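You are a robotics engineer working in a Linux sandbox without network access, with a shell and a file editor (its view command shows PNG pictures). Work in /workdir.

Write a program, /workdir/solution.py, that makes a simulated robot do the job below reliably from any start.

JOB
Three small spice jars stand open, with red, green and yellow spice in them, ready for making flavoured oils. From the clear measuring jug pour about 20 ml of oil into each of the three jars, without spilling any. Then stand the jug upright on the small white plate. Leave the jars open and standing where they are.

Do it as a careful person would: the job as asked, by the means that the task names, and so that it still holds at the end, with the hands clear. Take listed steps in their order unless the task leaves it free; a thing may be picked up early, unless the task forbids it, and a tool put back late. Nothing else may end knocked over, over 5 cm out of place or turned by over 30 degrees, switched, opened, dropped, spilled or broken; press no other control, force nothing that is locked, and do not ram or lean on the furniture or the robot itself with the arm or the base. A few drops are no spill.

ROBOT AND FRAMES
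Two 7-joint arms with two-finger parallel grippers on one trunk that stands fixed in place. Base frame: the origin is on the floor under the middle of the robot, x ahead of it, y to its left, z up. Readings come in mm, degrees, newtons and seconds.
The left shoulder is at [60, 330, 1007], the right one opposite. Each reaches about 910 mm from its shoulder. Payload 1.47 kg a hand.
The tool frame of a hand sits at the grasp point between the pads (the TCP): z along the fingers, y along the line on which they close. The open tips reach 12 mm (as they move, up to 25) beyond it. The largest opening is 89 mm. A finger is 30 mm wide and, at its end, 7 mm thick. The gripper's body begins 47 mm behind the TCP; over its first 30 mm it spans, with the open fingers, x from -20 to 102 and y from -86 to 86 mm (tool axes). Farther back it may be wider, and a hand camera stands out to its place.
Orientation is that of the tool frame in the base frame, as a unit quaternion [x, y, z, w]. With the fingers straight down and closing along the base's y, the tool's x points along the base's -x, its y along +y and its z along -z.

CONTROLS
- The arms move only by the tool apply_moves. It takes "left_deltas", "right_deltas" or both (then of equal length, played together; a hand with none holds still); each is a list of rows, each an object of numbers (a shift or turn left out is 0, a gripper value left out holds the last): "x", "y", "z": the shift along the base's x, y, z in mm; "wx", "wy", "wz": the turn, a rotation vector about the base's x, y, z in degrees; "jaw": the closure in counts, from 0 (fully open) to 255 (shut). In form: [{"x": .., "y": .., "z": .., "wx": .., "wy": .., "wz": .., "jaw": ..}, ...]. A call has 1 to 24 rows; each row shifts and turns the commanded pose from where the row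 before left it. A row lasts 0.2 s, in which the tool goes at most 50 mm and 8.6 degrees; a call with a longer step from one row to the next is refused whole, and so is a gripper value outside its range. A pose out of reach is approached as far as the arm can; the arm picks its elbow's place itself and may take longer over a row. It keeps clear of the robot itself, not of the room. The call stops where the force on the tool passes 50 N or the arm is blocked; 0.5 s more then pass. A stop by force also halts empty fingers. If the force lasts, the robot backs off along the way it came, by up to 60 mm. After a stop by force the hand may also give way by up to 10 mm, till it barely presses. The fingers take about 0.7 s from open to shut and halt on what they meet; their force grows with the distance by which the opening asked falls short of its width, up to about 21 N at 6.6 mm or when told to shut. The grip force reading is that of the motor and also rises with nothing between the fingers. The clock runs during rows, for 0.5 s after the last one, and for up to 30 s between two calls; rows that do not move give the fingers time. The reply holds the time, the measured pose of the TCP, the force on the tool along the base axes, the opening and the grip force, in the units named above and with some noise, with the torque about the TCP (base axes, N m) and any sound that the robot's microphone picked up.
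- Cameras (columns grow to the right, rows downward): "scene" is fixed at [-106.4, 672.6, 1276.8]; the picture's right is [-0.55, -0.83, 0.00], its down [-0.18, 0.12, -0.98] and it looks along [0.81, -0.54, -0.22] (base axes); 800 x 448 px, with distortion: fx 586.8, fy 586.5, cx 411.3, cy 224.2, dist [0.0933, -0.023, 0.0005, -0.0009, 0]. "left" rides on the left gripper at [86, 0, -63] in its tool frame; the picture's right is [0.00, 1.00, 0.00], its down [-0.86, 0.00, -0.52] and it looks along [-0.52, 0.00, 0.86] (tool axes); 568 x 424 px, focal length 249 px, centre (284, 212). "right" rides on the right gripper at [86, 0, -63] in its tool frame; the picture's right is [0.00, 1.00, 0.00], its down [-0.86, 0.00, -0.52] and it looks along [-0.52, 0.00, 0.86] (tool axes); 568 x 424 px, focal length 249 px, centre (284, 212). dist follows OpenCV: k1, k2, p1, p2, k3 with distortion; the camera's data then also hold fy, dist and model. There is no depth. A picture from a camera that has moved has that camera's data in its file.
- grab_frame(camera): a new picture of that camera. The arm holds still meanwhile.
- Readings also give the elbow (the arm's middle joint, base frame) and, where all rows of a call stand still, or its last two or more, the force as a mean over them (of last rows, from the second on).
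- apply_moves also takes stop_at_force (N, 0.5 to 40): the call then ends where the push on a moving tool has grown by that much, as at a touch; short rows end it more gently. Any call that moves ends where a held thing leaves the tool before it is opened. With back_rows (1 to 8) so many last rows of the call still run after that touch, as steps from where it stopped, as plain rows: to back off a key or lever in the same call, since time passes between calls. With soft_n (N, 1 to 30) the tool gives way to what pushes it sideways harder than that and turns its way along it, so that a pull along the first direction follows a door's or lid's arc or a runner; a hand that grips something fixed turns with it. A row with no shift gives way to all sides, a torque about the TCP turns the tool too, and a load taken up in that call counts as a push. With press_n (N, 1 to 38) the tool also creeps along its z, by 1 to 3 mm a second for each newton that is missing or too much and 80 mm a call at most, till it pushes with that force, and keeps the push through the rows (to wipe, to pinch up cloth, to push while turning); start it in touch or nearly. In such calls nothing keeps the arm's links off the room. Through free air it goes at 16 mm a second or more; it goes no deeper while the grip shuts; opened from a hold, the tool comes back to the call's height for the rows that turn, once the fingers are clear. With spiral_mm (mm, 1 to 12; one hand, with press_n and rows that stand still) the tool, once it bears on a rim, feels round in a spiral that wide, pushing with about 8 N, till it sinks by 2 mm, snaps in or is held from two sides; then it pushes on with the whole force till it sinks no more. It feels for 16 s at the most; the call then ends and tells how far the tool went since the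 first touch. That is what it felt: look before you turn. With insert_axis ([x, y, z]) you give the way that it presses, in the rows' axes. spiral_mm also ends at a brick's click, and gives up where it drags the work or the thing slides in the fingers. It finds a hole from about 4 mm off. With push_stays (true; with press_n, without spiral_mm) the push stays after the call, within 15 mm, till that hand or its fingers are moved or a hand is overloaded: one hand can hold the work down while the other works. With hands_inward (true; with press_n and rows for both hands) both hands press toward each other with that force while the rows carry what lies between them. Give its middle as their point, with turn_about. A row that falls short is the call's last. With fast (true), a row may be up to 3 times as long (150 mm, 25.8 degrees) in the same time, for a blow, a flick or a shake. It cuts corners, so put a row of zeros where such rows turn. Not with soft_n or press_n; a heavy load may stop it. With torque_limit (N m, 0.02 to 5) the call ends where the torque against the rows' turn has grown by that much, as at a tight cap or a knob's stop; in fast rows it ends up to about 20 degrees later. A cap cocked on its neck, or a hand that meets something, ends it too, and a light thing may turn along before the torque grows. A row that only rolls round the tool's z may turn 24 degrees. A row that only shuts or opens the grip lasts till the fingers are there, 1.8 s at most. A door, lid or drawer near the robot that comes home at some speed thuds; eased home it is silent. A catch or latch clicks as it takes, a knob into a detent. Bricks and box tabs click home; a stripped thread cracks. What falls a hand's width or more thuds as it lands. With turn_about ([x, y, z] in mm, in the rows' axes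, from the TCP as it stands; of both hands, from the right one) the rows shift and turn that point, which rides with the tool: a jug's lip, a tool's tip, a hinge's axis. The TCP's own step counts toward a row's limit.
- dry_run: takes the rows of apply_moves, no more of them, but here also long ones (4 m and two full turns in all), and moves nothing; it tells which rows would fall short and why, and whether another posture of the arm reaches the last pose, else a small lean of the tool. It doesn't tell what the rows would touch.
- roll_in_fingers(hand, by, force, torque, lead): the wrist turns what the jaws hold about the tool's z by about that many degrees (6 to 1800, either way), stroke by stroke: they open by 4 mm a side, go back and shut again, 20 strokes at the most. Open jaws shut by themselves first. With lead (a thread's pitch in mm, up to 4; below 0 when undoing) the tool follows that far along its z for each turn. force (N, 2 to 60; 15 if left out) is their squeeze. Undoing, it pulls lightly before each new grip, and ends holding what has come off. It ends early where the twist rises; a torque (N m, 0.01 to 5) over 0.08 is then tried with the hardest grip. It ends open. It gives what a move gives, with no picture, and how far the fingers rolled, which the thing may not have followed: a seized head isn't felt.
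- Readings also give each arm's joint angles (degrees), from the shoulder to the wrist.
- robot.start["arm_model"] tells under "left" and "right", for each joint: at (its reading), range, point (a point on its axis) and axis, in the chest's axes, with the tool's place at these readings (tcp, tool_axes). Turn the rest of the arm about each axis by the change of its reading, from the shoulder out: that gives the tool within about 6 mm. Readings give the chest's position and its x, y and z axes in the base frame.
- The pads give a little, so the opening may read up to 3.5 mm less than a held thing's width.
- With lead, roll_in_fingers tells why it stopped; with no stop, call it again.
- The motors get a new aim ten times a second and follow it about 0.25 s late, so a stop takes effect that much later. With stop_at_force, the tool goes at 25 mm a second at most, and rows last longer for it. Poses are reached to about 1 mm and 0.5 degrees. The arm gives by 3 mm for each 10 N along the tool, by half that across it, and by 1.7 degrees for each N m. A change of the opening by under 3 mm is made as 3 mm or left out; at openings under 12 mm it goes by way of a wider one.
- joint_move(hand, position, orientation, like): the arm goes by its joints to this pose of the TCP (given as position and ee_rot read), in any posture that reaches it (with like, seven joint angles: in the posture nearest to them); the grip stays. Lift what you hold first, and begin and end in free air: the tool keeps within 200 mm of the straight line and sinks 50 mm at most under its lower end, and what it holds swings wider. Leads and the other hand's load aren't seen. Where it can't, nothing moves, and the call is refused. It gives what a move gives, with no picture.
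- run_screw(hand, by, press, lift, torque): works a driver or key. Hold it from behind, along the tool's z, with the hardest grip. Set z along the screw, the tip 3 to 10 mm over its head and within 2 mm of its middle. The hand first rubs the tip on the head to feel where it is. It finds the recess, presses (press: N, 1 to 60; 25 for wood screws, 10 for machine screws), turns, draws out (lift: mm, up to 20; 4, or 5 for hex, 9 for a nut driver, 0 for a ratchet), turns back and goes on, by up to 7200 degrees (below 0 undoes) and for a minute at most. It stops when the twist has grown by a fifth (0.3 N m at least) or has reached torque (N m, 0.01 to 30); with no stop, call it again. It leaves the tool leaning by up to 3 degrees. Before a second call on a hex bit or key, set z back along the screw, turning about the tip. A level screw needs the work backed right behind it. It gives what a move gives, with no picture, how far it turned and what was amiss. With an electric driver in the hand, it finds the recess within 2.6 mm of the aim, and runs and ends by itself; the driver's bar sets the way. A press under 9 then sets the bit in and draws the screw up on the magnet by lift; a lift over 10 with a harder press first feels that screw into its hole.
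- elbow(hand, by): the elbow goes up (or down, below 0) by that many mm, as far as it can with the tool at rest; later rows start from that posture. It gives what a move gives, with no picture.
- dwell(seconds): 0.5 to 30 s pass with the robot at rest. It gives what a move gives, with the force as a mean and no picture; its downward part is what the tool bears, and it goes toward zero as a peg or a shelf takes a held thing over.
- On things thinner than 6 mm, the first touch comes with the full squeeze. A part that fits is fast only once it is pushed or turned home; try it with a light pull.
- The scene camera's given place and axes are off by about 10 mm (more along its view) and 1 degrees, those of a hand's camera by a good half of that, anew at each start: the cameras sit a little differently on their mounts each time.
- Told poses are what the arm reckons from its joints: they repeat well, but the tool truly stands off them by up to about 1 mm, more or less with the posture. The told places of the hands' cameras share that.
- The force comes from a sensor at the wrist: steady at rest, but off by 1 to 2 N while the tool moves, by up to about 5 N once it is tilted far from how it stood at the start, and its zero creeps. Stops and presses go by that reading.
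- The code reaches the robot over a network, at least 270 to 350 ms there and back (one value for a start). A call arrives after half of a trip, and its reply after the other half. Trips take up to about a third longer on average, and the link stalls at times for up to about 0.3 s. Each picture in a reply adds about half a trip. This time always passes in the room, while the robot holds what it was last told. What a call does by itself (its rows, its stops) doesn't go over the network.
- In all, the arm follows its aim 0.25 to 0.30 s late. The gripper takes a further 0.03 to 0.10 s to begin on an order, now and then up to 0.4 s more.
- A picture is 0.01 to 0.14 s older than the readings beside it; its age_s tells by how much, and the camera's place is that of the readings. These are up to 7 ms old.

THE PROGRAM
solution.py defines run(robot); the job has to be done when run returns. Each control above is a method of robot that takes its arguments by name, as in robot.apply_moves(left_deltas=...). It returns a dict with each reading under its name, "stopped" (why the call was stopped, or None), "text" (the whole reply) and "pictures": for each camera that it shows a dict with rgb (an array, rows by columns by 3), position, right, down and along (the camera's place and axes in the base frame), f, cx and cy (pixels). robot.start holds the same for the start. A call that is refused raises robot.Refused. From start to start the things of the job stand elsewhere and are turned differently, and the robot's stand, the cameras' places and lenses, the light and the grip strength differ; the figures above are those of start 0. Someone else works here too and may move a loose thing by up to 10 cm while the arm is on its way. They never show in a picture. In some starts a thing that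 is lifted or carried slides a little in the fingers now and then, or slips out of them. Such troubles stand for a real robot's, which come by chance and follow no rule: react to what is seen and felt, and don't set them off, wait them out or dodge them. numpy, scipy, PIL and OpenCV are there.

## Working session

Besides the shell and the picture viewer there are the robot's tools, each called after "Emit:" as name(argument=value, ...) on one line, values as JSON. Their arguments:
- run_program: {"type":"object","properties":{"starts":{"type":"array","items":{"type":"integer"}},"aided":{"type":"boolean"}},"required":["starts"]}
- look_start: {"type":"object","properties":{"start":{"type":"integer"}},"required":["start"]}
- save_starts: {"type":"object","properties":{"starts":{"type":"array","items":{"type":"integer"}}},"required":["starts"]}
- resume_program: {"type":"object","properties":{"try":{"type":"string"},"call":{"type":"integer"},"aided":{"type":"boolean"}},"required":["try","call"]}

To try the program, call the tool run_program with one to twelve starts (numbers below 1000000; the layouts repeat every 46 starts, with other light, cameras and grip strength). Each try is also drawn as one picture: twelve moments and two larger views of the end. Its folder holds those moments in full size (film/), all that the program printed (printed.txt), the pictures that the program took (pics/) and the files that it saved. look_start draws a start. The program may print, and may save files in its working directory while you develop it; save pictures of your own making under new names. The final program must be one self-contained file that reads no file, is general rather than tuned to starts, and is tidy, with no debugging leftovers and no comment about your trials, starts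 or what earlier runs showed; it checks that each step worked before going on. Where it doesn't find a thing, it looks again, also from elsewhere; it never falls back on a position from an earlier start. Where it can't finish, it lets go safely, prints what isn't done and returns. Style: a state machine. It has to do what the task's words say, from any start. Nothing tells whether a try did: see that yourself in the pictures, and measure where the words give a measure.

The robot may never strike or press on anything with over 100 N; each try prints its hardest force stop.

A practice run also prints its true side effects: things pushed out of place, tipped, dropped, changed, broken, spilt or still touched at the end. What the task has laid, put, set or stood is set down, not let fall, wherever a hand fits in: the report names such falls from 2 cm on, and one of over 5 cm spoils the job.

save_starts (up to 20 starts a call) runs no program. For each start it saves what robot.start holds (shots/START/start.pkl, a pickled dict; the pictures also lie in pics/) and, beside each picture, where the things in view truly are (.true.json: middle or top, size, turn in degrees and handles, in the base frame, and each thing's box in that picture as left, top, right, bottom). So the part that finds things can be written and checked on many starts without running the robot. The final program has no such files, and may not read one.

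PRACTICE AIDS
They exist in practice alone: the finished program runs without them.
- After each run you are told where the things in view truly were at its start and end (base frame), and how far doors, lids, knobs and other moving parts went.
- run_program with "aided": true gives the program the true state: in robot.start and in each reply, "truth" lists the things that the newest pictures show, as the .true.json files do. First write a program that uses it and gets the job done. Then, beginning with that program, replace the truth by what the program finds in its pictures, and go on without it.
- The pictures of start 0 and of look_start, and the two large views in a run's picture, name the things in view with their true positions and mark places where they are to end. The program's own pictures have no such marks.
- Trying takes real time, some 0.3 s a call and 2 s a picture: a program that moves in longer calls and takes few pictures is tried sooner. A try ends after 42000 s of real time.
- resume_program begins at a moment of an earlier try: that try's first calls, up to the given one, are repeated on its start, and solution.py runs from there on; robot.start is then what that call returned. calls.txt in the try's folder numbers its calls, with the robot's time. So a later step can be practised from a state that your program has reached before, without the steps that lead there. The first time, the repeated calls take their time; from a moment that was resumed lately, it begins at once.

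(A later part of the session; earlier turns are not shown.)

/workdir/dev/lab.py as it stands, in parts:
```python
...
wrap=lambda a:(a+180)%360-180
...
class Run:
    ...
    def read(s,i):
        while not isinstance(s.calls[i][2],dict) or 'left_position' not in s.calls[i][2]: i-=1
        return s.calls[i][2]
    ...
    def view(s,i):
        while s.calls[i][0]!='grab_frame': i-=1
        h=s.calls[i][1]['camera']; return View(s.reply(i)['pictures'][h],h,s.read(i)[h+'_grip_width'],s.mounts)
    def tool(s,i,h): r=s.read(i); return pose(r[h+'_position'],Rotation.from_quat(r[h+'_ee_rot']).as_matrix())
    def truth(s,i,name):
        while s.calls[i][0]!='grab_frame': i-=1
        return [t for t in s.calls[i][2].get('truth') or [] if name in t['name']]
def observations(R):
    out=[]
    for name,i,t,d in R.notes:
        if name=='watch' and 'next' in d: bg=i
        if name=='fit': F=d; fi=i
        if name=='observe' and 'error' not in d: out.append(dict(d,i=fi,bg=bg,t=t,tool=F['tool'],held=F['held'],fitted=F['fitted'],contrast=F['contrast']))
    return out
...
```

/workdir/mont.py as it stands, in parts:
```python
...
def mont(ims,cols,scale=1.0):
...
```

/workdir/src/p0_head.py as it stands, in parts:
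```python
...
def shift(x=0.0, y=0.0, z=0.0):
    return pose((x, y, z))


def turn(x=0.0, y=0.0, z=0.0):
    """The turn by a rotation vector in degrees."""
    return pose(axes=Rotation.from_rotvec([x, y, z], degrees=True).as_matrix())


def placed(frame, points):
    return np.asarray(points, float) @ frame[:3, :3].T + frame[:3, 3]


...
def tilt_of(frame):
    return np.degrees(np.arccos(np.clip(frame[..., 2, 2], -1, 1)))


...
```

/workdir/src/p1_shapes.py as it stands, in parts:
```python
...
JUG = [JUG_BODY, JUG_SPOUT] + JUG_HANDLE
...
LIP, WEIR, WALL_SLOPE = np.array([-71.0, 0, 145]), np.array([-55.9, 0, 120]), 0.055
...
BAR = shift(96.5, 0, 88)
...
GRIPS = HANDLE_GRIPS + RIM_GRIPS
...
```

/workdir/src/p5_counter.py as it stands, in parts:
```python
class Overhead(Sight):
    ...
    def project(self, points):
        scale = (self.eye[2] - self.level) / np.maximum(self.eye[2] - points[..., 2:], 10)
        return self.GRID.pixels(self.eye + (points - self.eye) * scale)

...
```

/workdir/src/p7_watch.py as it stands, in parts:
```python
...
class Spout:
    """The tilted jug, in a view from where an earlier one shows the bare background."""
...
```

```bash
cd /workdir && cat >> dev/lab.py <<'EOF'
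def slid6(g,x): return GRIPS[g].held@BAR@shift(*x[:3])@turn(*x[3:])@inv(BAR)
def true_held(R,i,h,g):
    """true slide (x,y,z,rx,ry,rz about the bar) at call i"""
    T=[t for t in (R.calls[i][2].get('truth') or []) if 'jug' in t['name']] if isinstance(R.calls[i][2],dict) else []
    if not T: return None
    t=T[0]; tool=R.tool(i,h)
    def res(x):
        J=tool@slid6(g,x); P=placed(J,np.concatenate(JUG))
        return np.r_[placed(J,[16,0,72.5])-t['centre'],placed(J,[97,0,80.5])-t['handles'][0],tilt_of(J)-t.get('tilt',0),wrap(np.degrees(np.arctan2(J[1,0],J[0,0]))-t['yaw']),x[3]*.01,x[4]*.2,x[5]*.1]
    return least_squares(res,np.full(6,.1)).x
def holders(R):
    ev={i:(d['holder'],d['grip'],name) for name,i,t,d in R.notes if 'next' in d}; out=[]; cur=(None,None,'')
    for i in range(len(R.calls)): cur=ev.get(i,cur); out.append(cur)
    return out
EOF
cat > inhand.py <<'EOF'
exec(open('dev/lab.py').read())
for a in sys.argv[1:]:
    R=Run(a); print(a); last=None; H=holders(R); lastt=None
    for i,c in enumerate(R.calls):
        h,g,st=H[i]
        if not h: last=None; continue
        if R.read(i)[h+'_grip_width']>20 or g>1: continue
        x=true_held(R,i,h,g)
        if x is None: continue
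        if last is None or np.abs(x-last).max()>2.2:
            n=[len(v) for q,v in c[1].items() if 'deltas' in q and q.startswith(h)]
            print('  %d t%.0f %s%d after %s rows%s tilt%.0f'%(i,R.read(i)['time'],h[0],g,st,n,tilt_of(R.tool(i,h)@GRIPS[g].held)),x.round().astype(int)); last=x
EOF
python3 inhand.py 033_start{0,5,8,9,10,14,15,18,32}
```

```text
033_start0
  47 t98 r1 after choose rows[12] tilt1 [-1 -9 -8 -4  0  0]
  49 t107 r1 after approach rows[8] tilt0 [  0 -12  -7   5   0  -1]
  50 t112 r1 after approach rows[] tilt0 [  0 -10  -7  -5   0  -1]
  56 t123 r1 after watch rows[24] tilt37 [ -1  -9  -8 -10   0  -2]
  61 t129 r1 after watch rows[1] tilt58 [-1 -9 -7 -6 -1 -1]
  62 t131 r1 after watch rows[4] tilt60 [-1 -9 -8 -9  0 -2]
  65 t135 r1 after watch rows[5] tilt62 [-2 -9 -7 -6  0 -2]
  75 t150 r1 after watch rows[] tilt64 [ -1 -11  -7  -2   0  -2]
  77 t153 r1 after watch rows[6] tilt64 [-1 -9 -7 -9  0 -2]
  80 t158 r1 after watch rows[6] tilt64 [ -1 -10  -7  -2   0  -2]
  84 t164 r1 after watch rows[] tilt65 [ -1 -10  -7  -7   0  -2]
  87 t168 r1 after watch rows[] tilt65 [ -1 -10  -7  -9   0  -2]
  89 t171 r1 after watch rows[6] tilt65 [ -1 -10  -6  -6   0  -2]
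  95 t180 r1 after watch rows[6] tilt66 [ -1 -10  -6  -8   0  -2]
  96 t182 r1 after watch rows[] tilt66 [ -1 -10  -7 -11   0  -3]
  98 t184 r1 after watch rows[3] tilt67 [ -2 -10  -7  -4   0  -2]
  100 t186 r1 after watch rows[5] tilt68 [ -1 -10  -7  -8   0  -2]
  103 t190 r1 after watch rows[6] tilt68 [ -2  -9  -7 -14   0  -3]
  106 t195 r1 after watch rows[6] tilt68 [ -2 -11  -7  -4   0  -2]
  107 t197 r1 after watch rows[] tilt68 [ -1  -9  -7 -11   0  -2]
  109 t199 r1 after watch rows[6] tilt67 [ -2 -10  -7  -8   0  -3]
  116 t219 r1 after approach rows[10] tilt0 [ -1 -13  -7   7  -1  -2]
  123 t236 r1 after watch rows[24] tilt37 [ -1 -10  -7  -9   0  -3]
  124 t238 r1 after watch rows[1] tilt40 [ -1 -10  -6  -5  -1  -2]
  125 t238 r1 after watch rows[] tilt40 [ -2 -13  -7   5   0  -2]
  126 t240 r1 after watch rows[7] tilt58 [ -1 -10  -7 -11   0  -3]
  127 t240 r1 after watch rows[] tilt58 [ -1 -11  -7  -4  -1  -3]
  128 t243 r1 after watch rows[6] tilt66 [ -1 -10  -7  -7   0  -3]
  129 t243 r1 after watch rows[] tilt66 [ -1 -10  -8 -11   0  -3]
  130 t245 r1 after watch rows[1] tilt66 [ -1  -9  -7 -15   0  -3]
  131 t248 r1 after watch rows[14] tilt69 [ -1 -10  -7 -11   0  -3]
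  133 t251 r1 after watch rows[6] tilt69 [ -2 -10  -7  -7   0  -3]
  140 t262 r1 after watch rows[] tilt69 [ -2 -10  -7 -11   0  -3]
  142 t264 r1 after watch rows[6] tilt69 [ -2 -10  -7  -8  -1  -3]
  147 t276 r1 after choose rows[] tilt0 [ -1 -13  -8   7   0  -2]
  177 t349 l1 after choose rows[12] tilt2 [-1  0  1 -1  0  1]
  186 t376 l1 after watch rows[24] tilt37 [ 0 -1  1  4  0  1]
  187 t377 l1 after watch rows[1] tilt40 [ 0 -1  0  1  0  1]
  189 t380 l1 after watch rows[8] tilt58 [ 0  0  1 -2  0  1]
  191 t383 l1 after watch rows[7] tilt67 [ 0  1  0 -6  0  0]
  193 t387 l1 after watch rows[14] tilt70 [ 0 -1  1  3  0  1]
  194 t387 l1 after watch rows[] tilt70 [ 0  0  1 -1  0  0]
  207 t412 l1 after watch rows[24] tilt12 [ 0 -1  1  3  0  1]
  211 t425 l1 after choose rows[24] tilt1 [0 0 1 0 0 0]
033_start5
  73 t146 l0 after choose rows[12] tilt2 [ 0  0 -1 -1  0  1]
  74 t152 l0 after choose rows[24] tilt2 [ 0 -2 -6  0 -1  5]
  82 t171 l0 after watch rows[24] tilt37 [  0  -2 -10  -5   0   4]
  83 t172 l0 after watch rows[1] tilt40 [  0  -2 -10  -1  -1   4]
  84 t172 l0 after watch rows[] tilt40 [  1  -1 -10  -5  -1   4]
  85 t175 l0 after watch rows[8] tilt58 [ -1  -3 -10  -1   0   4]
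  86 t175 l0 after watch rows[] tilt58 [  0  -3 -11   2   0   4]
  87 t178 l0 after watch rows[6] tilt62 [  0  -3 -10   7   0   5]
  90 t182 l0 after watch rows[6] tilt66 [  0  -3 -10   1   0   5]
  115 t219 l0 after watch rows[] tilt75 [  0  -4 -10   4   0   5]
  117 t222 l0 after watch rows[6] tilt76 [ -1  -2 -10  -1   0   4]
  118 t224 l0 after watch rows[] tilt75 [  0  -3 -10   2   0   5]
  123 t231 l0 after watch rows[6] tilt76 [  0  -2 -10  -2   0   4]
  127 t237 l0 after watch rows[] tilt77 [ -1  -4 -10   5   0   4]
  129 t240 l0 after watch rows[8] tilt75 [  0  -2 -10  -2   0   4]
  130 t240 l0 after watch rows[] tilt75 [ -1  -4 -10   3  -1   4]
  131 t243 l0 after watch rows[6] tilt76 [  0  -4 -10   6   0   4]
  132 t245 l0 after watch rows[] tilt76 [  0  -3 -10   0   0   4]
  134 t247 l0 after watch rows[6] tilt76 [ -1  -3 -10   3   0   4]
  135 t249 l0 after watch rows[] tilt76 [ -1  -3 -10  -1   0   4]
  140 t256 l0 after watch rows[6] tilt76 [ 0 -3 -9  4  0  4]
  146 t265 l0 after watch rows[6] tilt77 [  0  -2 -10  -1   0   4]
  149 t270 l0 after watch rows[6] tilt78 [ -1  -3 -10   2   0   4]
  152 t274 l0 after watch rows[6] tilt78 [  0  -3 -10  -1   0   4]
  155 t279 l0 after watch rows[6] tilt79 [  0  -3 -10   4   0   4]
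  161 t288 l0 after watch rows[5] tilt80 [ -1  -2 -10  -3   0   4]
  164 t292 l0 after watch rows[6] tilt81 [ -1  -3 -10   3   0   4]
  165 t294 l0 after watch rows[] tilt81 [ -1  -3 -10   0   0   4]
  170 t301 l0 after watch rows[6] tilt82 [  0  -4 -10   3   0   4]
  174 t308 l0 after watch rows[] tilt82 [  0  -3 -10   0   0   4]
  179 t315 l0 after watch rows[6] tilt83 [ -1  -3 -10   4   0   4]
  183 t321 l0 after watch rows[] tilt83 [  0  -3 -10   0   0   4]
  185 t324 l0 after watch rows[6] tilt84 [  0  -4 -10   5   0   4]
  188 t328 l0 after watch rows[6] tilt84 [  0  -2 -10  -4   0   4]
  189 t330 l0 after watch rows[] tilt84 [ -1  -3 -10   0   0   4]
  191 t333 l0 after watch rows[6] tilt84 [ -1  -3 -10   2  -1   4]
  195 t339 l0 after watch rows[] tilt86 [ -1  -4 -10   5   0   4]
  200 t350 l0 after watch rows[24] tilt29 [  0  -3 -10  -2   0   3]
  203 t356 l0 after choose rows[] tilt0 [  0  -4 -11   5  -1   4]
  205 t364 l0 after approach rows[6] tilt0 [  0  -2 -11  -4  -1   4]
  212 t381 l0 after watch rows[24] tilt37 [ -1  -5 -12   6  -1   4]
  213 t382 l0 after watch rows[1] tilt40 [ -1  -4 -13   3  -1   4]
  215 t385 l0 after watch rows[8] tilt58 [ -1  -5 -12   7  -1   4]
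  219 t393 l0 after watch rows[15] tilt75 [  0  -4 -13   1  -1   4]
  221 t395 l0 after watch rows[6] tilt76 [  0  -6 -13  11   0   4]
  224 t400 l0 after watch rows[6] tilt76 [ -1  -4 -13   1   0   4]
  225 t402 l0 after watch rows[] tilt76 [  0  -4 -13   6  -1   4]
  227 t404 l0 after watch rows[6] tilt76 [ -1 -13 -16   9   0   1]
  233 t413 l0 after watch rows[4] tilt78 [ -1 -13 -16  12   0   0]
  236 t418 l0 after watch rows[6] tilt82 [  0 -13 -17  10   0   0]
  237 t419 l0 after watch rows[] tilt82 [ -1 -12 -15   3   0   0]
  239 t422 l0 after watch rows[6] tilt86 [ -1 -12 -16   5   0   0]
  241 t424 l0 after watch rows[] tilt86 [ -1 -13 -16  10   0   0]
  243 t433 l0 after watch rows[10] tilt0 [  0  -9 -16  -8  -1   0]
  254 t462 l0 after watch rows[24] tilt37 [  0 -13 -16  12  -1   1]
  255 t463 l0 after watch rows[1] tilt40 [  0 -13 -16   8  -1   1]
  262 t474 l0 after watch rows[] tilt75 [ -1 -14 -16  13  -1   1]
  263 t477 l0 after watch rows[6] tilt76 [  0 -12 -16   6  -1   1]
  272 t490 l0 after watch rows[6] tilt76 [ -1 -12 -16   4  -1   1]
  275 t495 l0 after watch rows[6] tilt80 [  0 -12 -16   7  -1   1]
  276 t497 l0 after watch rows[] tilt80 [  0 -12 -16   2   0   1]
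  278 t499 l0 after watch rows[6] tilt84 [  0 -12 -16   5   0   1]
  281 t508 l0 after watch rows[24] tilt26 [  0  -9 -16  -8  -1   0]
  282 t509 l0 after watch rows[9] tilt14 [  -3 -148 -117 -102   12  -49]
033_start8
  47 t107 r1 after choose rows[12] tilt2 [ 0 -5 -6 -1  0  0]
  49 t117 r1 after approach rows[13] tilt0 [ 0 -9 -7 -3  0  0]
  56 t133 r1 after watch rows[24] tilt37 [ 0 -9 -7 -5  0 -1]
  57 t134 r1 after watch rows[1] tilt40 [-1 -8 -6 -7  0 -1]
  59 t138 r1 after watch rows[8] tilt58 [  0 -10  -6   2   0   0]
  61 t139 r1 after watch rows[1] tilt58 [ 0 -8 -6 -5  0  0]
  62 t142 r1 after watch rows[6] tilt62 [ 0 -9 -7 -2  0 -1]
  69 t153 r1 after watch rows[] tilt67 [ 0 -7 -7 -9  0  0]
  70 t153 r1 after watch rows[] tilt67 [-1 -8 -6 -4  0 -1]
  74 t160 r1 after watch rows[6] tilt68 [-1 -9 -6 -1  0  0]
  81 t171 r1 after watch rows[] tilt69 [-1 -8 -6 -4  0  0]
  83 t174 r1 after watch rows[5] tilt70 [  0 -10  -7   1   0   0]
  84 t174 r1 after watch rows[] tilt70 [ 0 -8 -6 -5  0  0]
  85 t176 r1 after watch rows[6] tilt70 [ 0 -9 -7  1  1  0]
  91 t186 r1 after watch rows[6] tilt70 [ 0 -8 -6 -7  0  0]
  92 t187 r1 after watch rows[] tilt70 [-1 -9 -6 -2 -1 -1]
  94 t190 r1 after watch rows[6] tilt70 [  0 -10  -6   2   0  -1]
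  97 t198 r1 after watch rows[24] tilt9 [-1 -8 -6 -5  0  0]
  108 t230 r1 after watch rows[24] tilt37 [ 0 -7 -7 -9  0  0]
  109 t231 r1 after watch rows[1] tilt40 [ -1 -11  -6 -11   0  -2]
  113 t237 r1 after watch rows[8] tilt69 [  0 -13  -6  -2   0  -1]
  114 t237 r1 after watch rows[] tilt69 [  0 -11  -6  -8   0  -1]
  120 t249 r1 after watch rows[6] tilt72 [  0 -10  -6 -16   0  -2]
  123 t254 r1 after watch rows[6] tilt72 [  0 -10  -6 -11   0  -1]
  124 t256 r1 after watch rows[] tilt72 [  0 -10  -6 -13   0  -2]
  126 t259 r1 after watch rows[6] tilt72 [ -1 -13  -6  -1   0  -2]
  127 t261 r1 after watch rows[] tilt72 [  0 -10  -6 -12   0  -2]
  133 t281 r1 after approach rows[18] tilt0 [  0 -14  -8  14  -1  -1]
  140 t297 r1 after watch rows[24] tilt37 [  0  -5 -10 -20   0  -3]
  141 t298 r1 after watch rows[1] tilt40 [ -1  -6 -10 -17  -1  -3]
  142 t298 r1 after watch rows[] tilt40 [ -1  -5 -10 -20  -1  -3]
  143 t301 r1 after watch rows[8] tilt58 [ -1  -6  -9 -15  -1  -3]
  145 t303 r1 after watch rows[2] tilt58 [ -1  -5 -10 -20   0  -4]
  146 t306 r1 after watch rows[9] tilt71 [  0  -6 -10 -16  -1  -3]
  149 t312 r1 after watch rows[16] tilt74 [ 0 -8 -9 -9 -1 -3]
  151 t314 r1 after watch rows[2] tilt74 [ -1  -6  -9 -14  -1  -3]
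  152 t316 r1 after watch rows[6] tilt75 [ -1  -6 -10 -18   0  -3]
  155 t321 r1 after watch rows[6] tilt75 [ -1  -5 -10 -21   0  -3]
  161 t330 r1 after watch rows[6] tilt75 [ -1  -6 -10 -18   0  -3]
  164 t338 r1 after watch rows[24] tilt22 [ -1  -7  -9 -12   0  -3]
  165 t340 r1 after watch rows[5] tilt17 [ -1  -6 -10 -16   0  -3]
  168 t353 r1 after choose rows[24] tilt17 [ -1  -7 -10 -11  -1  -1]
  187 t395 r1 after choose rows[24] tilt17 [ -1  -4 -12  -9  -2  -2]
033_start9
  46 t96 l0 after choose rows[12] tilt2 [ 0 -1 -1  0  0  3]
  54 t114 l0 after watch rows[24] tilt37 [-1 -1 -1 -4  0  3]
  56 t116 l0 after watch rows[] tilt40 [ 0 -3 -1  7  0  3]
  57 t119 l0 after watch rows[8] tilt58 [ 0 -2 -3  0  0  3]
  59 t121 l0 after watch rows[6] tilt62 [ 0 -2 -3 -2  0  3]
  60 t123 l0 after watch rows[] tilt62 [ 0 -1 -4 -6  0  3]
  61 t123 l0 after watch rows[] tilt62 [-1 -2 -3 -2  0  3]
  62 t125 l0 after watch rows[1] tilt62 [ 0 -2 -3  1 -1  3]
  63 t127 l0 after watch rows[5] tilt65 [ 0 -1 -3 -1  0  3]
  69 t135 l0 after watch rows[5] tilt67 [-1 -1 -3 -5  0  3]
  72 t140 l0 after watch rows[6] tilt67 [-1 -2 -3  0  0  3]
  78 t149 l0 after watch rows[6] tilt69 [-1 -3 -3  3  0  3]
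  81 t154 l0 after watch rows[6] tilt69 [-1 -4 -9  4  0  3]
  84 t157 l0 after watch rows[1] tilt69 [-1 -3 -9  1  0  3]
  85 t159 l0 after watch rows[4] tilt70 [-1 -4 -9  5  0  3]
  86 t159 l0 after watch rows[] tilt70 [ -1  -2 -10  -1   0   3]
  87 t160 l0 after watch rows[1] tilt70 [-1 -5 -9  7  0  3]
  88 t162 l0 after watch rows[5] tilt70 [-1 -3 -9 -2  0  3]
  90 t164 l0 after watch rows[] tilt70 [-1 -2 -9 -6  0  3]
  94 t171 l0 after watch rows[6] tilt71 [-1 -3 -9 -2  0  3]
  98 t178 l0 after watch rows[] tilt70 [-1 -4 -9  6  0  3]
  100 t184 l0 after watch rows[24] tilt9 [-1 -3 -9  2  0  3]
  105 t202 l0 after approach rows[] tilt0 [-1 -3 -9 -2 -1  3]
  112 t214 l0 after watch rows[1] tilt40 [  0  -4 -11   1   0   4]
  116 t219 l0 after watch rows[1] tilt58 [ -1  -5 -12   6  -1   3]
  119 t226 l0 after watch rows[15] tilt72 [ -1  -5 -12   3   0   3]
  121 t228 l0 after watch rows[5] tilt72 [ -1  -5 -12   6  -1   3]
  130 t242 l0 after watch rows[6] tilt73 [ -1  -5 -12   3   0   3]
  138 t263 l0 after choose rows[] tilt6 [ -1  -5 -12   6  -1   3]
  164 t314 l0 after choose rows[12] tilt1 [ 0  0  1 -1  0  0]
  165 t319 l0 after approach rows[16] tilt1 [-1 -2 -4  0  0  2]
  172 t335 l0 after watch rows[24] tilt37 [-1 -3 -8  3 -1  5]
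  173 t336 l0 after watch rows[1] tilt40 [-1 -2 -8 -2  0  5]
  176 t339 l0 after watch rows[] tilt58 [-1 -3 -8  2  0  5]
  178 t344 l0 after watch rows[9] tilt71 [-1 -3 -8 -1  0  5]
  180 t346 l0 after watch rows[1] tilt71 [-1 -3 -8  3  0  5]
  181 t350 l0 after watch rows[14] tilt74 [-1 -2 -8 -1  0  5]
  183 t352 l0 after watch rows[6] tilt74 [-1 -3 -7  2  0  5]
  184 t354 l0 after watch rows[] tilt74 [ 0 -2 -8 -1  0  5]
  189 t362 l0 after watch rows[6] tilt74 [ 0 -2 -8 -4  0  5]
  190 t364 l0 after watch rows[] tilt74 [-1 -3 -7  2 -1  5]
  192 t367 l0 after watch rows[6] tilt74 [-1 -2 -7 -3 -1  5]
  195 t375 l0 after watch rows[24] tilt14 [ -1  -3 -11   1   0   4]
  202 t397 l0 after choose rows[24] tilt6 [  0  -3 -11   4   0   4]
033_start10
  74 t147 l0 after choose rows[12] tilt1 [ 0 -1 -1 -1  0  0]
  75 t154 l0 after choose rows[24] tilt2 [ 0 -1 -1  1  0  0]
  83 t172 l0 after watch rows[24] tilt37 [ 0 -3 -1  5  0  0]
  84 t173 l0 after watch rows[1] tilt40 [ 0  0 -2 -8  1 -1]
  85 t173 l0 after watch rows[] tilt40 [ 0 -3 -2  7  1  0]
  86 t176 l0 after watch rows[8] tilt58 [ 0 -2 -1  0  0  0]
  88 t178 l0 after watch rows[1] tilt58 [ 0 -3 -2  5  0 -1]
  92 t184 l0 after watch rows[5] tilt65 [ 0 -3 -2 10  0  0]
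  93 t186 l0 after watch rows[] tilt65 [ 0 -2 -2  1  0  0]
  95 t188 l0 after watch rows[5] tilt66 [ 0 -3 -2  8  1  0]
  98 t192 l0 after watch rows[5] tilt67 [ 1  0 -2 -5  0  0]
  101 t197 l0 after watch rows[6] tilt67 [ 1 -1 -2 -3  0  0]
  104 t201 l0 after watch rows[6] tilt68 [ 0  0 -2 -5  0  0]
  107 t206 l0 after watch rows[6] tilt68 [ 0 -1 -1  1  0  0]
  108 t208 l0 after watch rows[] tilt68 [ 1 -3 -2  7  1  0]
  110 t210 l0 after watch rows[6] tilt69 [ 1 -1 -2 -3  1  0]
  125 t232 l0 after watch rows[] tilt70 [ 1 -3 -2 10  0  0]
  127 t238 l0 after watch rows[24] tilt9 [ 0  0 -2 -4  1  0]
  128 t240 l0 after watch rows[3] tilt0 [ 0 -2 -1  0  0  0]
  138 t264 l0 after watch rows[24] tilt37 [ 0 -1 -2 -3  1  0]
  139 t265 l0 after watch rows[1] tilt40 [ 0 -2 -2  0  0  0]
  143 t269 l0 after watch rows[1] tilt58 [ 1  0 -2 -6  0  0]
  144 t271 l0 after watch rows[7] tilt69 [ 1 -1 -2  0  0  0]
  146 t276 l0 after watch rows[15] tilt71 [ 1 -3 -2  7  1  0]
  147 t276 l0 after watch rows[] tilt71 [ 1 -2 -2  0  0  0]
  148 t278 l0 after watch rows[6] tilt72 [ 1 -3 -2  7  0  0]
  154 t287 l0 after watch rows[6] tilt72 [ 1 -1 -2 -4  0  0]
  157 t292 l0 after watch rows[6] tilt72 [ 1 -4 -2 11  0  0]
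  160 t300 l0 after watch rows[24] tilt9 [ 0 -1 -1 -4  1  0]
  161 t301 l0 after watch rows[3] tilt0 [ 0 -1 -1  1  0  0]
  171 t330 l0 after watch rows[24] tilt37 [ 0 -1 -1 -3  0 -1]
  172 t331 l0 after watch rows[1] tilt40 [ 0  0 -2 -7  0  0]
  174 t334 l0 after watch rows[8] tilt58 [ 1 -2 -4 -2  0 -1]
  175 t334 l0 after watch rows[] tilt58 [ 1 -4 -5  7  0 -1]
  176 t337 l0 after watch rows[9] tilt70 [ 0 -2 -5 -2  0 -1]
  177 t337 l0 after watch rows[] tilt70 [ 0 -3 -5  2  0 -1]
  178 t342 l0 after watch rows[16] tilt73 [ 0 -1 -5 -9  0 -1]
  183 t349 l0 after watch rows[6] tilt74 [ 0 -1 -5 -6  0 -1]
  184 t350 l0 after watch rows[] tilt74 [ 1 -2 -5 -2  0 -1]
  189 t358 l0 after watch rows[6] tilt74 [ 0 -1 -5 -8  0  0]
  192 t366 l0 after watch rows[24] tilt15 [ 0 -2 -4 -3  0 -1]
  196 t379 l0 after choose rows[16] tilt0 [ 0 -3 -3  4  0  0]
  198 t382 l0 after choose rows[10] tilt0 [ 0 -2 -3 -4  1 -1]
  200 t389 l0 after choose rows[24] tilt0 [ 0 -3 -3  4  0  0]
033_start14
  75 t157 l0 after choose rows[12] tilt1 [ 0  0  0 -1  0 -1]
  83 t178 l0 after watch rows[24] tilt37 [-1 -2  0  8  0  0]
  87 t182 l0 after watch rows[] tilt58 [-1 -1  0  1 -1  0]
  91 t188 l0 after watch rows[1] tilt60 [-1  0  0 -3  0  0]
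  95 t194 l0 after watch rows[5] tilt63 [-1 -1  0  5  0  0]
  101 t203 l0 after watch rows[5] tilt64 [-1  1  0 -9  0  0]
  104 t208 l0 after watch rows[6] tilt65 [-1 -1  1  1  0  0]
  105 t210 l0 after watch rows[] tilt65 [-1 -2  1  5  0  0]
  107 t212 l0 after watch rows[6] tilt65 [-1 -1  1  2  0  0]
  110 t217 l0 after watch rows[6] tilt66 [-1  0  1 -7  0  0]
  113 t222 l0 after watch rows[6] tilt66 [-1  0  0 -3  0  0]
  116 t226 l0 after watch rows[6] tilt66 [-1 -1  1  0  0  0]
  117 t228 l0 after watch rows[] tilt66 [ -1   2   0 -11   0   0]
  119 t231 l0 after watch rows[6] tilt67 [-1 -1  1  2  0  0]
  120 t233 l0 after watch rows[] tilt67 [-1  0  1 -4  0  0]
  122 t235 l0 after watch rows[6] tilt67 [ 0 -1  0  0  0  0]
  125 t240 l0 after watch rows[6] tilt68 [-1 -1  0  4  0  0]
  126 t242 l0 after watch rows[] tilt67 [ 0  0  1 -1 -1  0]
  128 t244 l0 after watch rows[6] tilt68 [-1  0  0 -5  0  0]
  129 t246 l0 after watch rows[] tilt68 [-1 -1  1  2  0  0]
  131 t249 l0 after watch rows[4] tilt69 [-1  0  0 -6  0  0]
  133 t252 l0 after watch rows[6] tilt69 [ 0 -1  1  1  0  0]
  134 t253 l0 after watch rows[] tilt69 [-1 -2  0  7  0  0]
  137 t258 l0 after watch rows[] tilt69 [ 0  1  0 -5  0  0]
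  139 t261 l0 after watch rows[6] tilt69 [-1 -1  1  4  0  0]
  143 t267 l0 after watch rows[] tilt69 [-1 -2  0  8  0  0]
  145 t274 l0 after watch rows[24] tilt9 [-1 -1  0  1  0  0]
  149 t285 l0 after approach rows[9] tilt0 [-1 -2 -9 -2  0  5]
  156 t302 l0 after watch rows[24] tilt37 [-1 -2 -9 -6  0  5]
  157 t303 l0 after watch rows[1] tilt40 [ -1  -5 -11   7   0   4]
  159 t306 l0 after watch rows[8] tilt58 [ -1  -3 -11  -3  -1   4]
  161 t309 l0 after watch rows[7] tilt67 [ -1  -6 -12  14   0   4]
  163 t314 l0 after watch rows[16] tilt71 [ -1  -4 -11   1   0   4]
  165 t317 l0 after watch rows[6] tilt71 [ -1  -5 -11   5   0   4]
  168 t321 l0 after watch rows[6] tilt71 [ -1  -3 -11   1   0   4]
  171 t326 l0 after watch rows[6] tilt71 [ -1  -5 -11   8   0   4]
  174 t331 l0 after watch rows[6] tilt71 [ -1  -4 -12   1   0   4]
  175 t332 l0 after watch rows[] tilt71 [ -1  -5 -12   8   0   4]
  177 t339 l0 after watch rows[24] tilt12 [ -1  -5 -12   5   0   4]
  181 t350 l0 after approach rows[11] tilt0 [ -2  -3 -11  -5  -1   3]
  188 t367 l0 after watch rows[24] tilt37 [ -1  -5 -12   9   0   4]
  189 t368 l0 after watch rows[1] tilt40 [ -1  -3 -12  -7   0   3]
  190 t368 l0 after watch rows[] tilt40 [ -1  -5 -12   8   0   4]
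  191 t371 l0 after watch rows[7] tilt58 [ -1  -5 -11   6  -1   4]
  192 t371 l0 after watch rows[] tilt58 [ -1  -6 -12  15   0   4]
  193 t374 l0 after watch rows[8] tilt69 [ -1  -5 -11   8  -1   4]
  195 t376 l0 after watch rows[3] tilt69 [ -2  -3 -11   0   0   4]
  196 t380 l0 after watch rows[15] tilt72 [ -1  -5 -11   5   0   4]
  199 t384 l0 after watch rows[6] tilt72 [ -1  -4 -11   3   0   4]
  202 t389 l0 after watch rows[6] tilt73 [ -1  -4 -11   6   0   4]
  205 t393 l0 after watch rows[6] tilt73 [ -1  -5 -13   3   0   3]
  206 t395 l0 after watch rows[] tilt73 [ -1  -5 -13   5   0   3]
  208 t397 l0 after watch rows[1] tilt73 [ -1  -7 -13  14   0   3]
  209 t399 l0 after watch rows[6] tilt73 [ -1  -6 -12   7   0   3]
033_start15
  46 t103 l0 after choose rows[12] tilt2 [0 1 0 1 0 0]
  55 t126 l0 after watch rows[24] tilt37 [ 0  3 -1 -9  1 -1]
  56 t127 l0 after watch rows[1] tilt40 [ 0  0  1  4 -1  0]
  59 t130 l0 after watch rows[] tilt58 [-1  1 -1 -3  0 -1]
  60 t133 l0 after watch rows[5] tilt61 [ 0  0 -1  2  0 -1]
  63 t137 l0 after watch rows[4] tilt62 [-1  2  0 -5  0  0]
  64 t139 l0 after watch rows[] tilt62 [-1 -1  0  7  0  0]
  67 t144 l0 after watch rows[] tilt63 [-1  1  0 -2  0  0]
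  69 t146 l0 after watch rows[5] tilt64 [ 0  0  0  2  0 -1]
  75 t156 l0 after watch rows[6] tilt66 [ 0  1  0 -3  0  0]
  78 t161 l0 after watch rows[6] tilt66 [0 0 0 4 0 0]
  84 t169 l0 after watch rows[1] tilt66 [-1  2  0 -5  0 -1]
  85 t171 l0 after watch rows[6] tilt67 [-1  1  0  0  0 -1]
  86 t173 l0 after watch rows[] tilt67 [ 0  0 -1  4  0 -1]
  91 t181 l0 after watch rows[6] tilt67 [ 0  0  0  0  0 -1]
  94 t185 l0 after watch rows[4] tilt68 [ 0  1  0 -4  0 -1]
  99 t193 l0 after watch rows[6] tilt69 [0 0 0 5 0 0]
  102 t198 l0 after watch rows[6] tilt69 [ 0  1  0 -1  0  0]
  105 t203 l0 after watch rows[6] tilt68 [0 0 0 5 0 0]
  108 t211 l0 after watch rows[24] tilt9 [0 1 0 2 0 0]
  109 t213 l0 after watch rows[3] tilt0 [ 0  1  0 -1  0  0]
  119 t240 l0 after watch rows[24] tilt37 [ 0  1 -2  8  0  0]
  122 t244 l0 after watch rows[8] tilt58 [ 0  4 -2 -6  0  0]
  123 t244 l0 after watch rows[] tilt58 [ 0  2 -1  6 -1  1]
  124 t248 l0 after watch rows[7] tilt67 [ 0  4 -1 -5  0  0]
  131 t260 l0 after watch rows[6] tilt70 [-1  3 -1 -1  0  0]
  134 t264 l0 after watch rows[6] tilt70 [ 0  2 -1  5  0  1]
  137 t269 l0 after watch rows[6] tilt70 [ 0  3 -1 -1  0  0]
  172 t351 r1 after choose rows[12] tilt1 [-1  0  0 -1  0  0]
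  173 t357 r1 after choose rows[24] tilt1 [-1 -6 -3  0  0  0]
  174 t360 r1 after approach rows[11] tilt0 [ -1 -10  -6  -3   0   0]
  181 t377 r1 after watch rows[24] tilt37 [ 0 -9 -5 -9  0 -1]
  182 t378 r1 after watch rows[1] tilt40 [ -1 -10  -4  -5   0  -1]
  183 t378 r1 after watch rows[] tilt40 [ 0 -8 -5 -9  0 -1]
  184 t382 r1 after watch rows[8] tilt58 [  0 -10  -5  -1   0  -1]
  186 t384 r1 after watch rows[2] tilt58 [-1 -9 -4 -5  0 -1]
  190 t393 r1 after watch rows[16] tilt72 [ 0 -7 -5 -9  0 -2]
  192 t396 r1 after watch rows[6] tilt72 [ 0 -9 -6 -1  0 -2]
  195 t400 r1 after watch rows[6] tilt72 [ 0 -8 -5 -4  0 -2]
  198 t405 r1 after watch rows[6] tilt73 [ 0 -9 -6  0  0 -2]
  199 t407 r1 after watch rows[] tilt73 [ 0 -8 -5 -7  0 -2]
  201 t410 r1 after watch rows[6] tilt72 [ 0 -7 -5 -9  0 -3]
  204 t418 r1 after watch rows[24] tilt12 [-1 -9 -6  0  0 -2]
  205 t420 r1 after watch rows[4] tilt5 [-1 -8 -6 -4  0 -2]
  207 t428 r1 after place rows[] tilt5 [-1 -9 -7  0  0 -1]
  208 t433 r1 after place rows[16] tilt5 [-1 -9 -9  7 -1 -1]
  235 t490 l1 after choose rows[12] tilt2 [ 0  0  0 -1  0  1]
033_start18
  46 t98 l0 after choose rows[12] tilt2 [0 0 0 2 0 0]
  47 t104 l0 after choose rows[24] tilt2 [ 0 -2 -5  0 -1  4]
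  55 t125 l0 after watch rows[24] tilt37 [ 0 -1 -6 -5  0  4]
  56 t126 l0 after watch rows[1] tilt40 [-1 -3 -6  6  0  4]
  57 t126 l0 after watch rows[] tilt40 [-1 -2 -5 -1  0  4]
  58 t129 l0 after watch rows[8] tilt58 [ 0 -2 -6  3  0  4]
  59 t129 l0 after watch rows[] tilt58 [-1 -2 -5 -2  0  3]
  60 t131 l0 after watch rows[1] tilt58 [-1 -3 -6  1  0  4]
  65 t139 l0 after watch rows[5] tilt64 [-1 -2 -5 -2  0  4]
  66 t141 l0 after watch rows[] tilt64 [-1 -1 -5 -6  0  4]
  71 t148 l0 after watch rows[5] tilt68 [-1 -1 -6 -3  0  4]
  80 t162 l0 after watch rows[6] tilt69 [-1 -2 -5  0  0  4]
  83 t167 l0 after watch rows[6] tilt69 [-1 -3 -5  5  0  4]
  86 t171 l0 after watch rows[6] tilt70 [ 0 -1 -5 -4  0  4]
  89 t176 l0 after watch rows[6] tilt70 [-1 -2 -6  2  0  4]
  92 t181 l0 after watch rows[6] tilt70 [-2 -1 -6 -6  0  3]
  93 t182 l0 after watch rows[] tilt70 [-1 -2 -5 -2  0  3]
  97 t188 l0 after watch rows[5] tilt72 [ -1  -3 -10  -1   0   3]
  100 t191 l0 after watch rows[1] tilt72 [ -1  -3 -11  -3  -1   3]
  101 t194 l0 after watch rows[7] tilt72 [ -1  -4 -11   6   0   3]
  104 t198 l0 after watch rows[6] tilt72 [ -1  -4 -11   2   0   3]
  108 t205 l0 after watch rows[] tilt72 [ -1  -3 -11  -3   0   3]
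  110 t211 l0 after watch rows[24] tilt10 [ -1  -4 -11   1   0   3]
  121 t240 l0 after watch rows[24] tilt37 [ -1  -3 -12  -5   0   2]
  124 t245 l0 after watch rows[7] tilt58 [ -1  -3 -11   0   0   3]
  125 t245 l0 after watch rows[] tilt58 [ -1  -4 -10   5   0   3]
  126 t248 l0 after watch rows[9] tilt70 [ -2  -3 -11  -2   0   2]
  133 t262 l0 after watch rows[6] tilt74 [ -2  -5 -10   6   0   3]
  134 t263 l0 after watch rows[] tilt74 [ -2  -3 -11  -1   0   3]
  136 t267 l0 after watch rows[6] tilt74 [ -1  -4 -11   5   0   3]
  137 t269 l0 after watch rows[] tilt74 [ -2  -3 -11  -1   0   3]
  139 t272 l0 after watch rows[6] tilt74 [ -2  -4 -11   3   0   3]
  143 t283 l0 after watch rows[4] tilt5 [  0  -4 -13   3   0   2]
  146 t295 l0 after approach rows[16] tilt0 [  0  -5 -14  -6  -1   1]
  150 t308 l0 after approach rows[24] tilt4 [  0  -7 -17  -5  -3   2]
  161 t332 l0 after choose rows[24] tilt1 [  1  -8 -18 -12  -5   7]
  169 t349 l0 after watch rows[24] tilt37 [  1 -13 -18  19  -4   9]
  170 t350 l0 after watch rows[1] tilt40 [  1 -12 -18  14  -4   9]
  174 t357 l0 after watch rows[10] tilt73 [ -1 -12 -17  12  -2   6]
  179 t365 l0 after watch rows[1] tilt76 [ -2 -12 -18  10  -1   4]
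  180 t367 l0 after watch rows[6] tilt77 [ -2 -12 -17  12  -1   4]
  183 t373 l0 after watch rows[7] tilt76 [ -2 -13 -18  18  -1   4]
  185 t375 l0 after watch rows[] tilt76 [ -1 -12 -18  15   0   4]
  186 t378 l0 after watch rows[6] tilt76 [ -2 -12 -18  12   0   4]
  187 t380 l0 after watch rows[] tilt76 [ -2 -12 -18  15   0   3]
  189 t383 l0 after watch rows[6] tilt76 [ -1 -11 -18  12   0   4]
  192 t389 l0 after watch rows[24] tilt42 [ -33   30 -306   65   11  -94]
033_start32
  46 t97 l0 after choose rows[12] tilt2 [-1 -2 -3  0  0  3]
  47 t103 l0 after approach rows[21] tilt0 [-1 -2 -6 -1  0  4]
  54 t120 l0 after watch rows[24] tilt37 [-1 -4 -6  9  0  5]
  55 t121 l0 after watch rows[1] tilt40 [-1 -1 -6 -5  0  4]
  58 t124 l0 after watch rows[] tilt58 [-1 -2 -6 -1  0  4]
  60 t128 l0 after watch rows[6] tilt62 [-1 -3 -6  4  0  4]
  61 t130 l0 after watch rows[] tilt62 [-1 -3 -6  1  0  4]
  63 t132 l0 after watch rows[1] tilt62 [-1 -2 -6 -2  0  4]
  64 t134 l0 after watch rows[4] tilt64 [-1 -2 -6  2  0  4]
  70 t142 l0 after watch rows[5] tilt66 [-1 -3 -9  1  0  3]
  71 t144 l0 after watch rows[] tilt66 [-1 -3 -9  3 -1  3]
  73 t147 l0 after watch rows[5] tilt66 [-1 -3 -9 -1  0  3]
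  77 t153 l0 after watch rows[] tilt67 [-1 -4 -9  2  0  3]
  80 t158 l0 after watch rows[] tilt67 [-1 -3 -9  5  0  3]
  82 t160 l0 after watch rows[6] tilt68 [-1 -2 -9 -2  0  3]
  91 t174 l0 after watch rows[2] tilt68 [-1 -4 -9  5  0  3]
  94 t178 l0 after watch rows[6] tilt70 [-1 -3 -9  1  0  3]
  97 t183 l0 after watch rows[7] tilt69 [-1 -4 -9  5  0  3]
  101 t190 l0 after watch rows[] tilt69 [-1 -3 -9  2  0  2]
  103 t192 l0 after watch rows[6] tilt69 [ -1  -4 -12   6   0   2]
  114 t223 l0 after choose rows[24] tilt6 [  0  -3 -14   2   0   1]
  138 t266 l0 after choose rows[12] tilt2 [ 0 -1 -6  0  0  2]
  146 t287 l0 after watch rows[24] tilt37 [-1  0 -6 -6  0  2]
  149 t292 l0 after watch rows[8] tilt58 [ -1  -3 -11   2   0   4]
  150 t292 l0 after watch rows[] tilt58 [ -2  -2 -11  -3   0   3]
  151 t294 l0 after watch rows[1] tilt58 [ -1  -3 -11   2   0   3]
  152 t296 l0 after watch rows[7] tilt67 [ -1  -2 -10  -2   0   3]
  162 t313 l0 after watch rows[6] tilt71 [ -1  -3 -10   2   0   3]
  171 t336 l0 after choose rows[] tilt3 [  0  -3 -12   0  -1   3]
  172 t341 l0 after approach rows[20] tilt0 [ -1  -4 -12   5   0   3]
  179 t358 l0 after watch rows[24] tilt37 [ -1  -4 -12   2   0   3]
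  180 t359 l0 after watch rows[1] tilt40 [ -1  -3 -12  -2   0   3]
  182 t362 l0 after watch rows[8] tilt58 [ -1  -3 -12   1   0   3]
  184 t364 l0 after watch rows[1] tilt58 [ -1  -5 -12  11  -1   3]
  185 t367 l0 after watch rows[8] tilt70 [ -2  -4 -12   5   0   3]
  189 t373 l0 after watch rows[1] tilt73 [ -1  -2 -12  -1   0   3]
  190 t376 l0 after watch rows[6] tilt73 [ -1  -4 -12   5   0   3]
  191 t377 l0 after watch rows[] tilt73 [ -1  -3 -12  -2   0   3]
  193 t380 l0 after watch rows[6] tilt73 [ -2  -3 -11   0   0   3]
  196 t384 l0 after watch rows[6] tilt73 [ -1  -4 -11   6   0   3]
  199 t389 l0 after watch rows[6] tilt73 [ -1  -4 -11   3   0   3]
```

```bash
cd /workdir && sed -i 's/np.abs(x-last).max()>2.2/np.abs(x-last)[[2,5]].max()>2.6/' inhand.py && cat > t38.py <<'EOF'
exec(open('dev/lab.py').read())
out=[]
for a in sys.argv[1:]:
    d,ii=a.split(':'); R=Run(d); O=observations(R)
    for i in ii.split(','):
        o=O[int(i)]; v=R.view(o['i']); b=R.view(o['bg']); s=Spout(v,b,o['tool'],o['held'])
        c=v.project(o['mouth'][None])[0].astype(int); x0=np.clip(c[0]-130,0,568-280); sl=np.s_[:200,x0:x0+280]
        g=cv2.cvtColor(np.uint8(np.clip(100+s.green*1200,0,255)),8); df=np.uint8(np.clip(128+(v.rgb.astype(float)-b.rgb*np.median(v.gray/(b.gray+1)))*3,0,255))[...,::-1]
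        out.append(cv2.resize(np.vstack([v.rgb[...,::-1][sl],df[sl],g[sl]]),None,fx=1.8,fy=1.8)); print(o['tilt'],o['front'])
cv2.imwrite('v/a.png',mont(out,min(3,len(out))))
EOF
python3 t38.py 033_start5:2,3 033_start14:22
```

```text
65.7798332049567 80.0104194263751
68.393868730547 80.43149056903441
70.73468734273143 96.98045975176261
```

View /workdir/v/a.png

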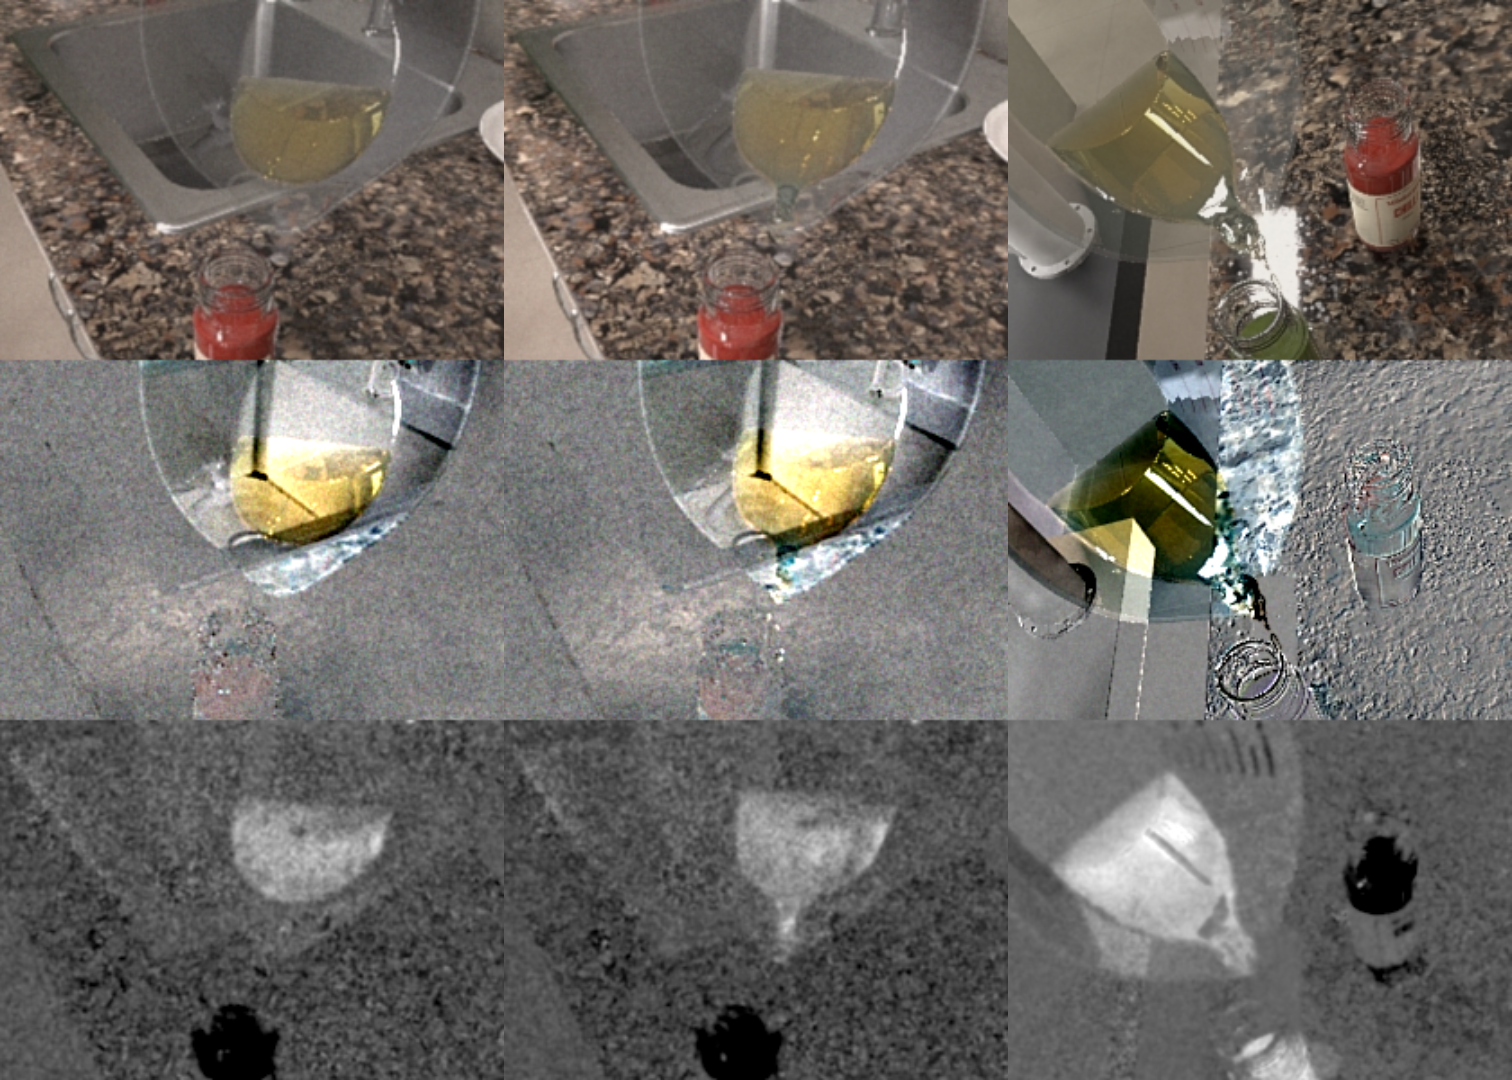

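```bash
cd /workdir && python3 - <<'EOF'
from dev.ed import sub
sub('/workdir/dev/lab.py',"x[3]*.01,x[4]*.2,x[5]*.1]","(np.abs(J[2,:3])@[173,120,145]-np.diff(t['foot_top_z'])[0])*.7,x[3]*.08,x[4]*1.5,x[5]*.05]")
EOF
cat > bench.py <<'EOF'
exec(open('dev/lab.py').read())
B=[]
for d in sorted(glob.glob('runs/02[12]_*')+glob.glob('runs/033_*')+sys.argv[1:]):
    R=Run(d); H=holders(R); O=observations(R)
    for o in O:
        h,g,_=H[o['i']]; x=true_held(R,o['i'],h,g)
        if x is None: continue
        jar=min(R.truth(o['i'],'spice jar'),key=lambda t:norm(t['centre'][:2]-o['mouth'][:2]))
        B.append(dict(run=d,i=o['i'],bg=o['bg'],h=h,g=g,x=x,tool=o['tool'],held=o['held'],fitted=o['fitted'],c=o['contrast'],mouth=o['mouth'],jar=np.array(jar['centre'][:2]),heading=o['heading'],tilt=o['tilt'],front=o['front'],running=o['running']))
pickle.dump(B,open('v/bench.pkl','wb')); print(len(B))
for key in sorted({(b['run'],b['bg']) for b in B}):
    if '033' not in key[0]: continue
    P=[b for b in B if (b['run'],b['bg'])==key][-6:]
    E=np.array([placed(turn(z=-b['heading']),placed(b['tool']@slid6(b['g'],b['x']),LIP)-b['mouth']) for b in P]); b=P[0]
    print(key[0][14:],b['h'][0],b['g'],'lip',np.median(E,0).round().astype(int),'sd',E[:,1].std().round(1),'x',np.median([b['x'] for b in P],0)[[1,2,3,5]].round().astype(int),'jar',placed(turn(z=-b['heading']),[*(b['mouth'][:2]-b['jar']),0])[:2].round().astype(int))
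EOF
python3 bench.py
```

```text
1190
0 r 1 lip [ 1  5 13] sd 2.0 x [-10  -7  -7  -2] jar [0 0]
0 r 1 lip [ 2  3 12] sd 1.2 x [-11  -7  -6  -3] jar [5 1]
0 l 1 lip [-1 -3 13] sd 0.8 x [0 1 0 1] jar [ 4 -3]
10 l 0 lip [ 0  3 13] sd 1.2 x [-1 -2  0  0] jar [40  2]
10 l 0 lip [ 2 -1 11] sd 0.8 x [-2 -2  0  0] jar [1 0]
10 l 0 lip [ 5  2 10] sd 1.6 x [-2 -5 -1 -1] jar [ 3 -3]
12 l 0 lip [ 3 -2 13] sd 0.3 x [-2  0  0  0] jar [1 1]
12 l 0 lip [ 3 -2 12] sd 0.8 x [-1  0  0  0] jar [41  2]
12 l 0 lip [ 2 -1 12] sd 1.5 x [-2  0  0  0] jar [0 3]
14 l 0 lip [ 4  0 12] sd 0.9 x [-1  0  0  0] jar [1 0]
14 l 0 lip [ 16 -22   7] sd 0.6 x [ -5 -11   6   4] jar [3 0]
14 l 0 lip [ 3 -4 10] sd 6.1 x [ -5 -12   6   4] jar [45  1]
15 l 0 lip [ 3  3 11] sd 0.7 x [1 0 0 0] jar [-3 -1]
15 l 0 lip [ 3  1 11] sd 1.4 x [ 3 -1  0  0] jar [42  0]
15 r 1 lip [-7 -1 17] sd 3.0 x [-8 -5 -5 -2] jar [6 1]
17 l 1 lip [ 4 -1 12] sd 0.9 x [-1 -1  0  0] jar [43 -1]
17 l 1 lip [ 2 -2 12] sd 1.0 x [-1 -1  1  1] jar [ 2 -1]
17 l 0 lip [ 1 -1 13] sd 1.4 x [ 1 -1  0  1] jar [-1  1]
18 l 0 lip [ 2 -4 14] sd 1.2 x [ -3 -11   2   3] jar [0 1]
18 l 0 lip [ 2 -1 12] sd 1.1 x [ -3 -11   0   3] jar [-1 -1]
18 l 0 lip [ 2 -4 11] sd 11.3 x [-12 -18  14   4] jar [ 1 -1]
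32 l 0 lip [ 2 -5  9] sd 2.2 x [-3 -9  2  3] jar [4 2]
32 l 0 lip [ 2 -6 10] sd 1.2 x [ -3 -10   2   3] jar [0 4]
32 l 0 lip [ 3 -4 10] sd 1.9 x [ -4 -12   5   3] jar [7 0]
5 l 0 lip [ 11 -17  11] sd 1.4 x [ -3 -10   3   4] jar [4 2]
5 l 0 lip [ 16 -12   9] sd 6.5 x [-11 -15  -2   0] jar [3 2]
5 l 0 lip [ 16 -18   7] sd 3.1 x [-12 -16   3   1] jar [3 2]
6 l 0 lip [ 4  2 12] sd 1.0 x [ 0 -1  0  1] jar [41  0]
6 l 0 lip [ 1  0 12] sd 0.7 x [ 0 -1  0  1] jar [ 3 -1]
6 l 0 lip [ 1 -1 12] sd 0.7 x [ 0 -1  1  1] jar [2 0]
8 r 1 lip [-2  2 13] sd 1.1 x [-9 -6 -3  0] jar [-4 -1]
8 r 1 lip [-1  5 13] sd 1.1 x [-12  -6  -5  -2] jar [1 0]
8 r 1 lip [ 2  4 11] sd 4.7 x [ -6 -10 -19  -3] jar [ 2 -1]
9 l 0 lip [ 1 -5 13] sd 0.9 x [-3 -9  2  3] jar [42  1]
9 l 0 lip [-1 -5 12] sd 1.3 x [ -5 -12   7   3] jar [2 1]
9 l 0 lip [-1 -6 13] sd 0.4 x [-3 -8  1  5] jar [3 1]
```

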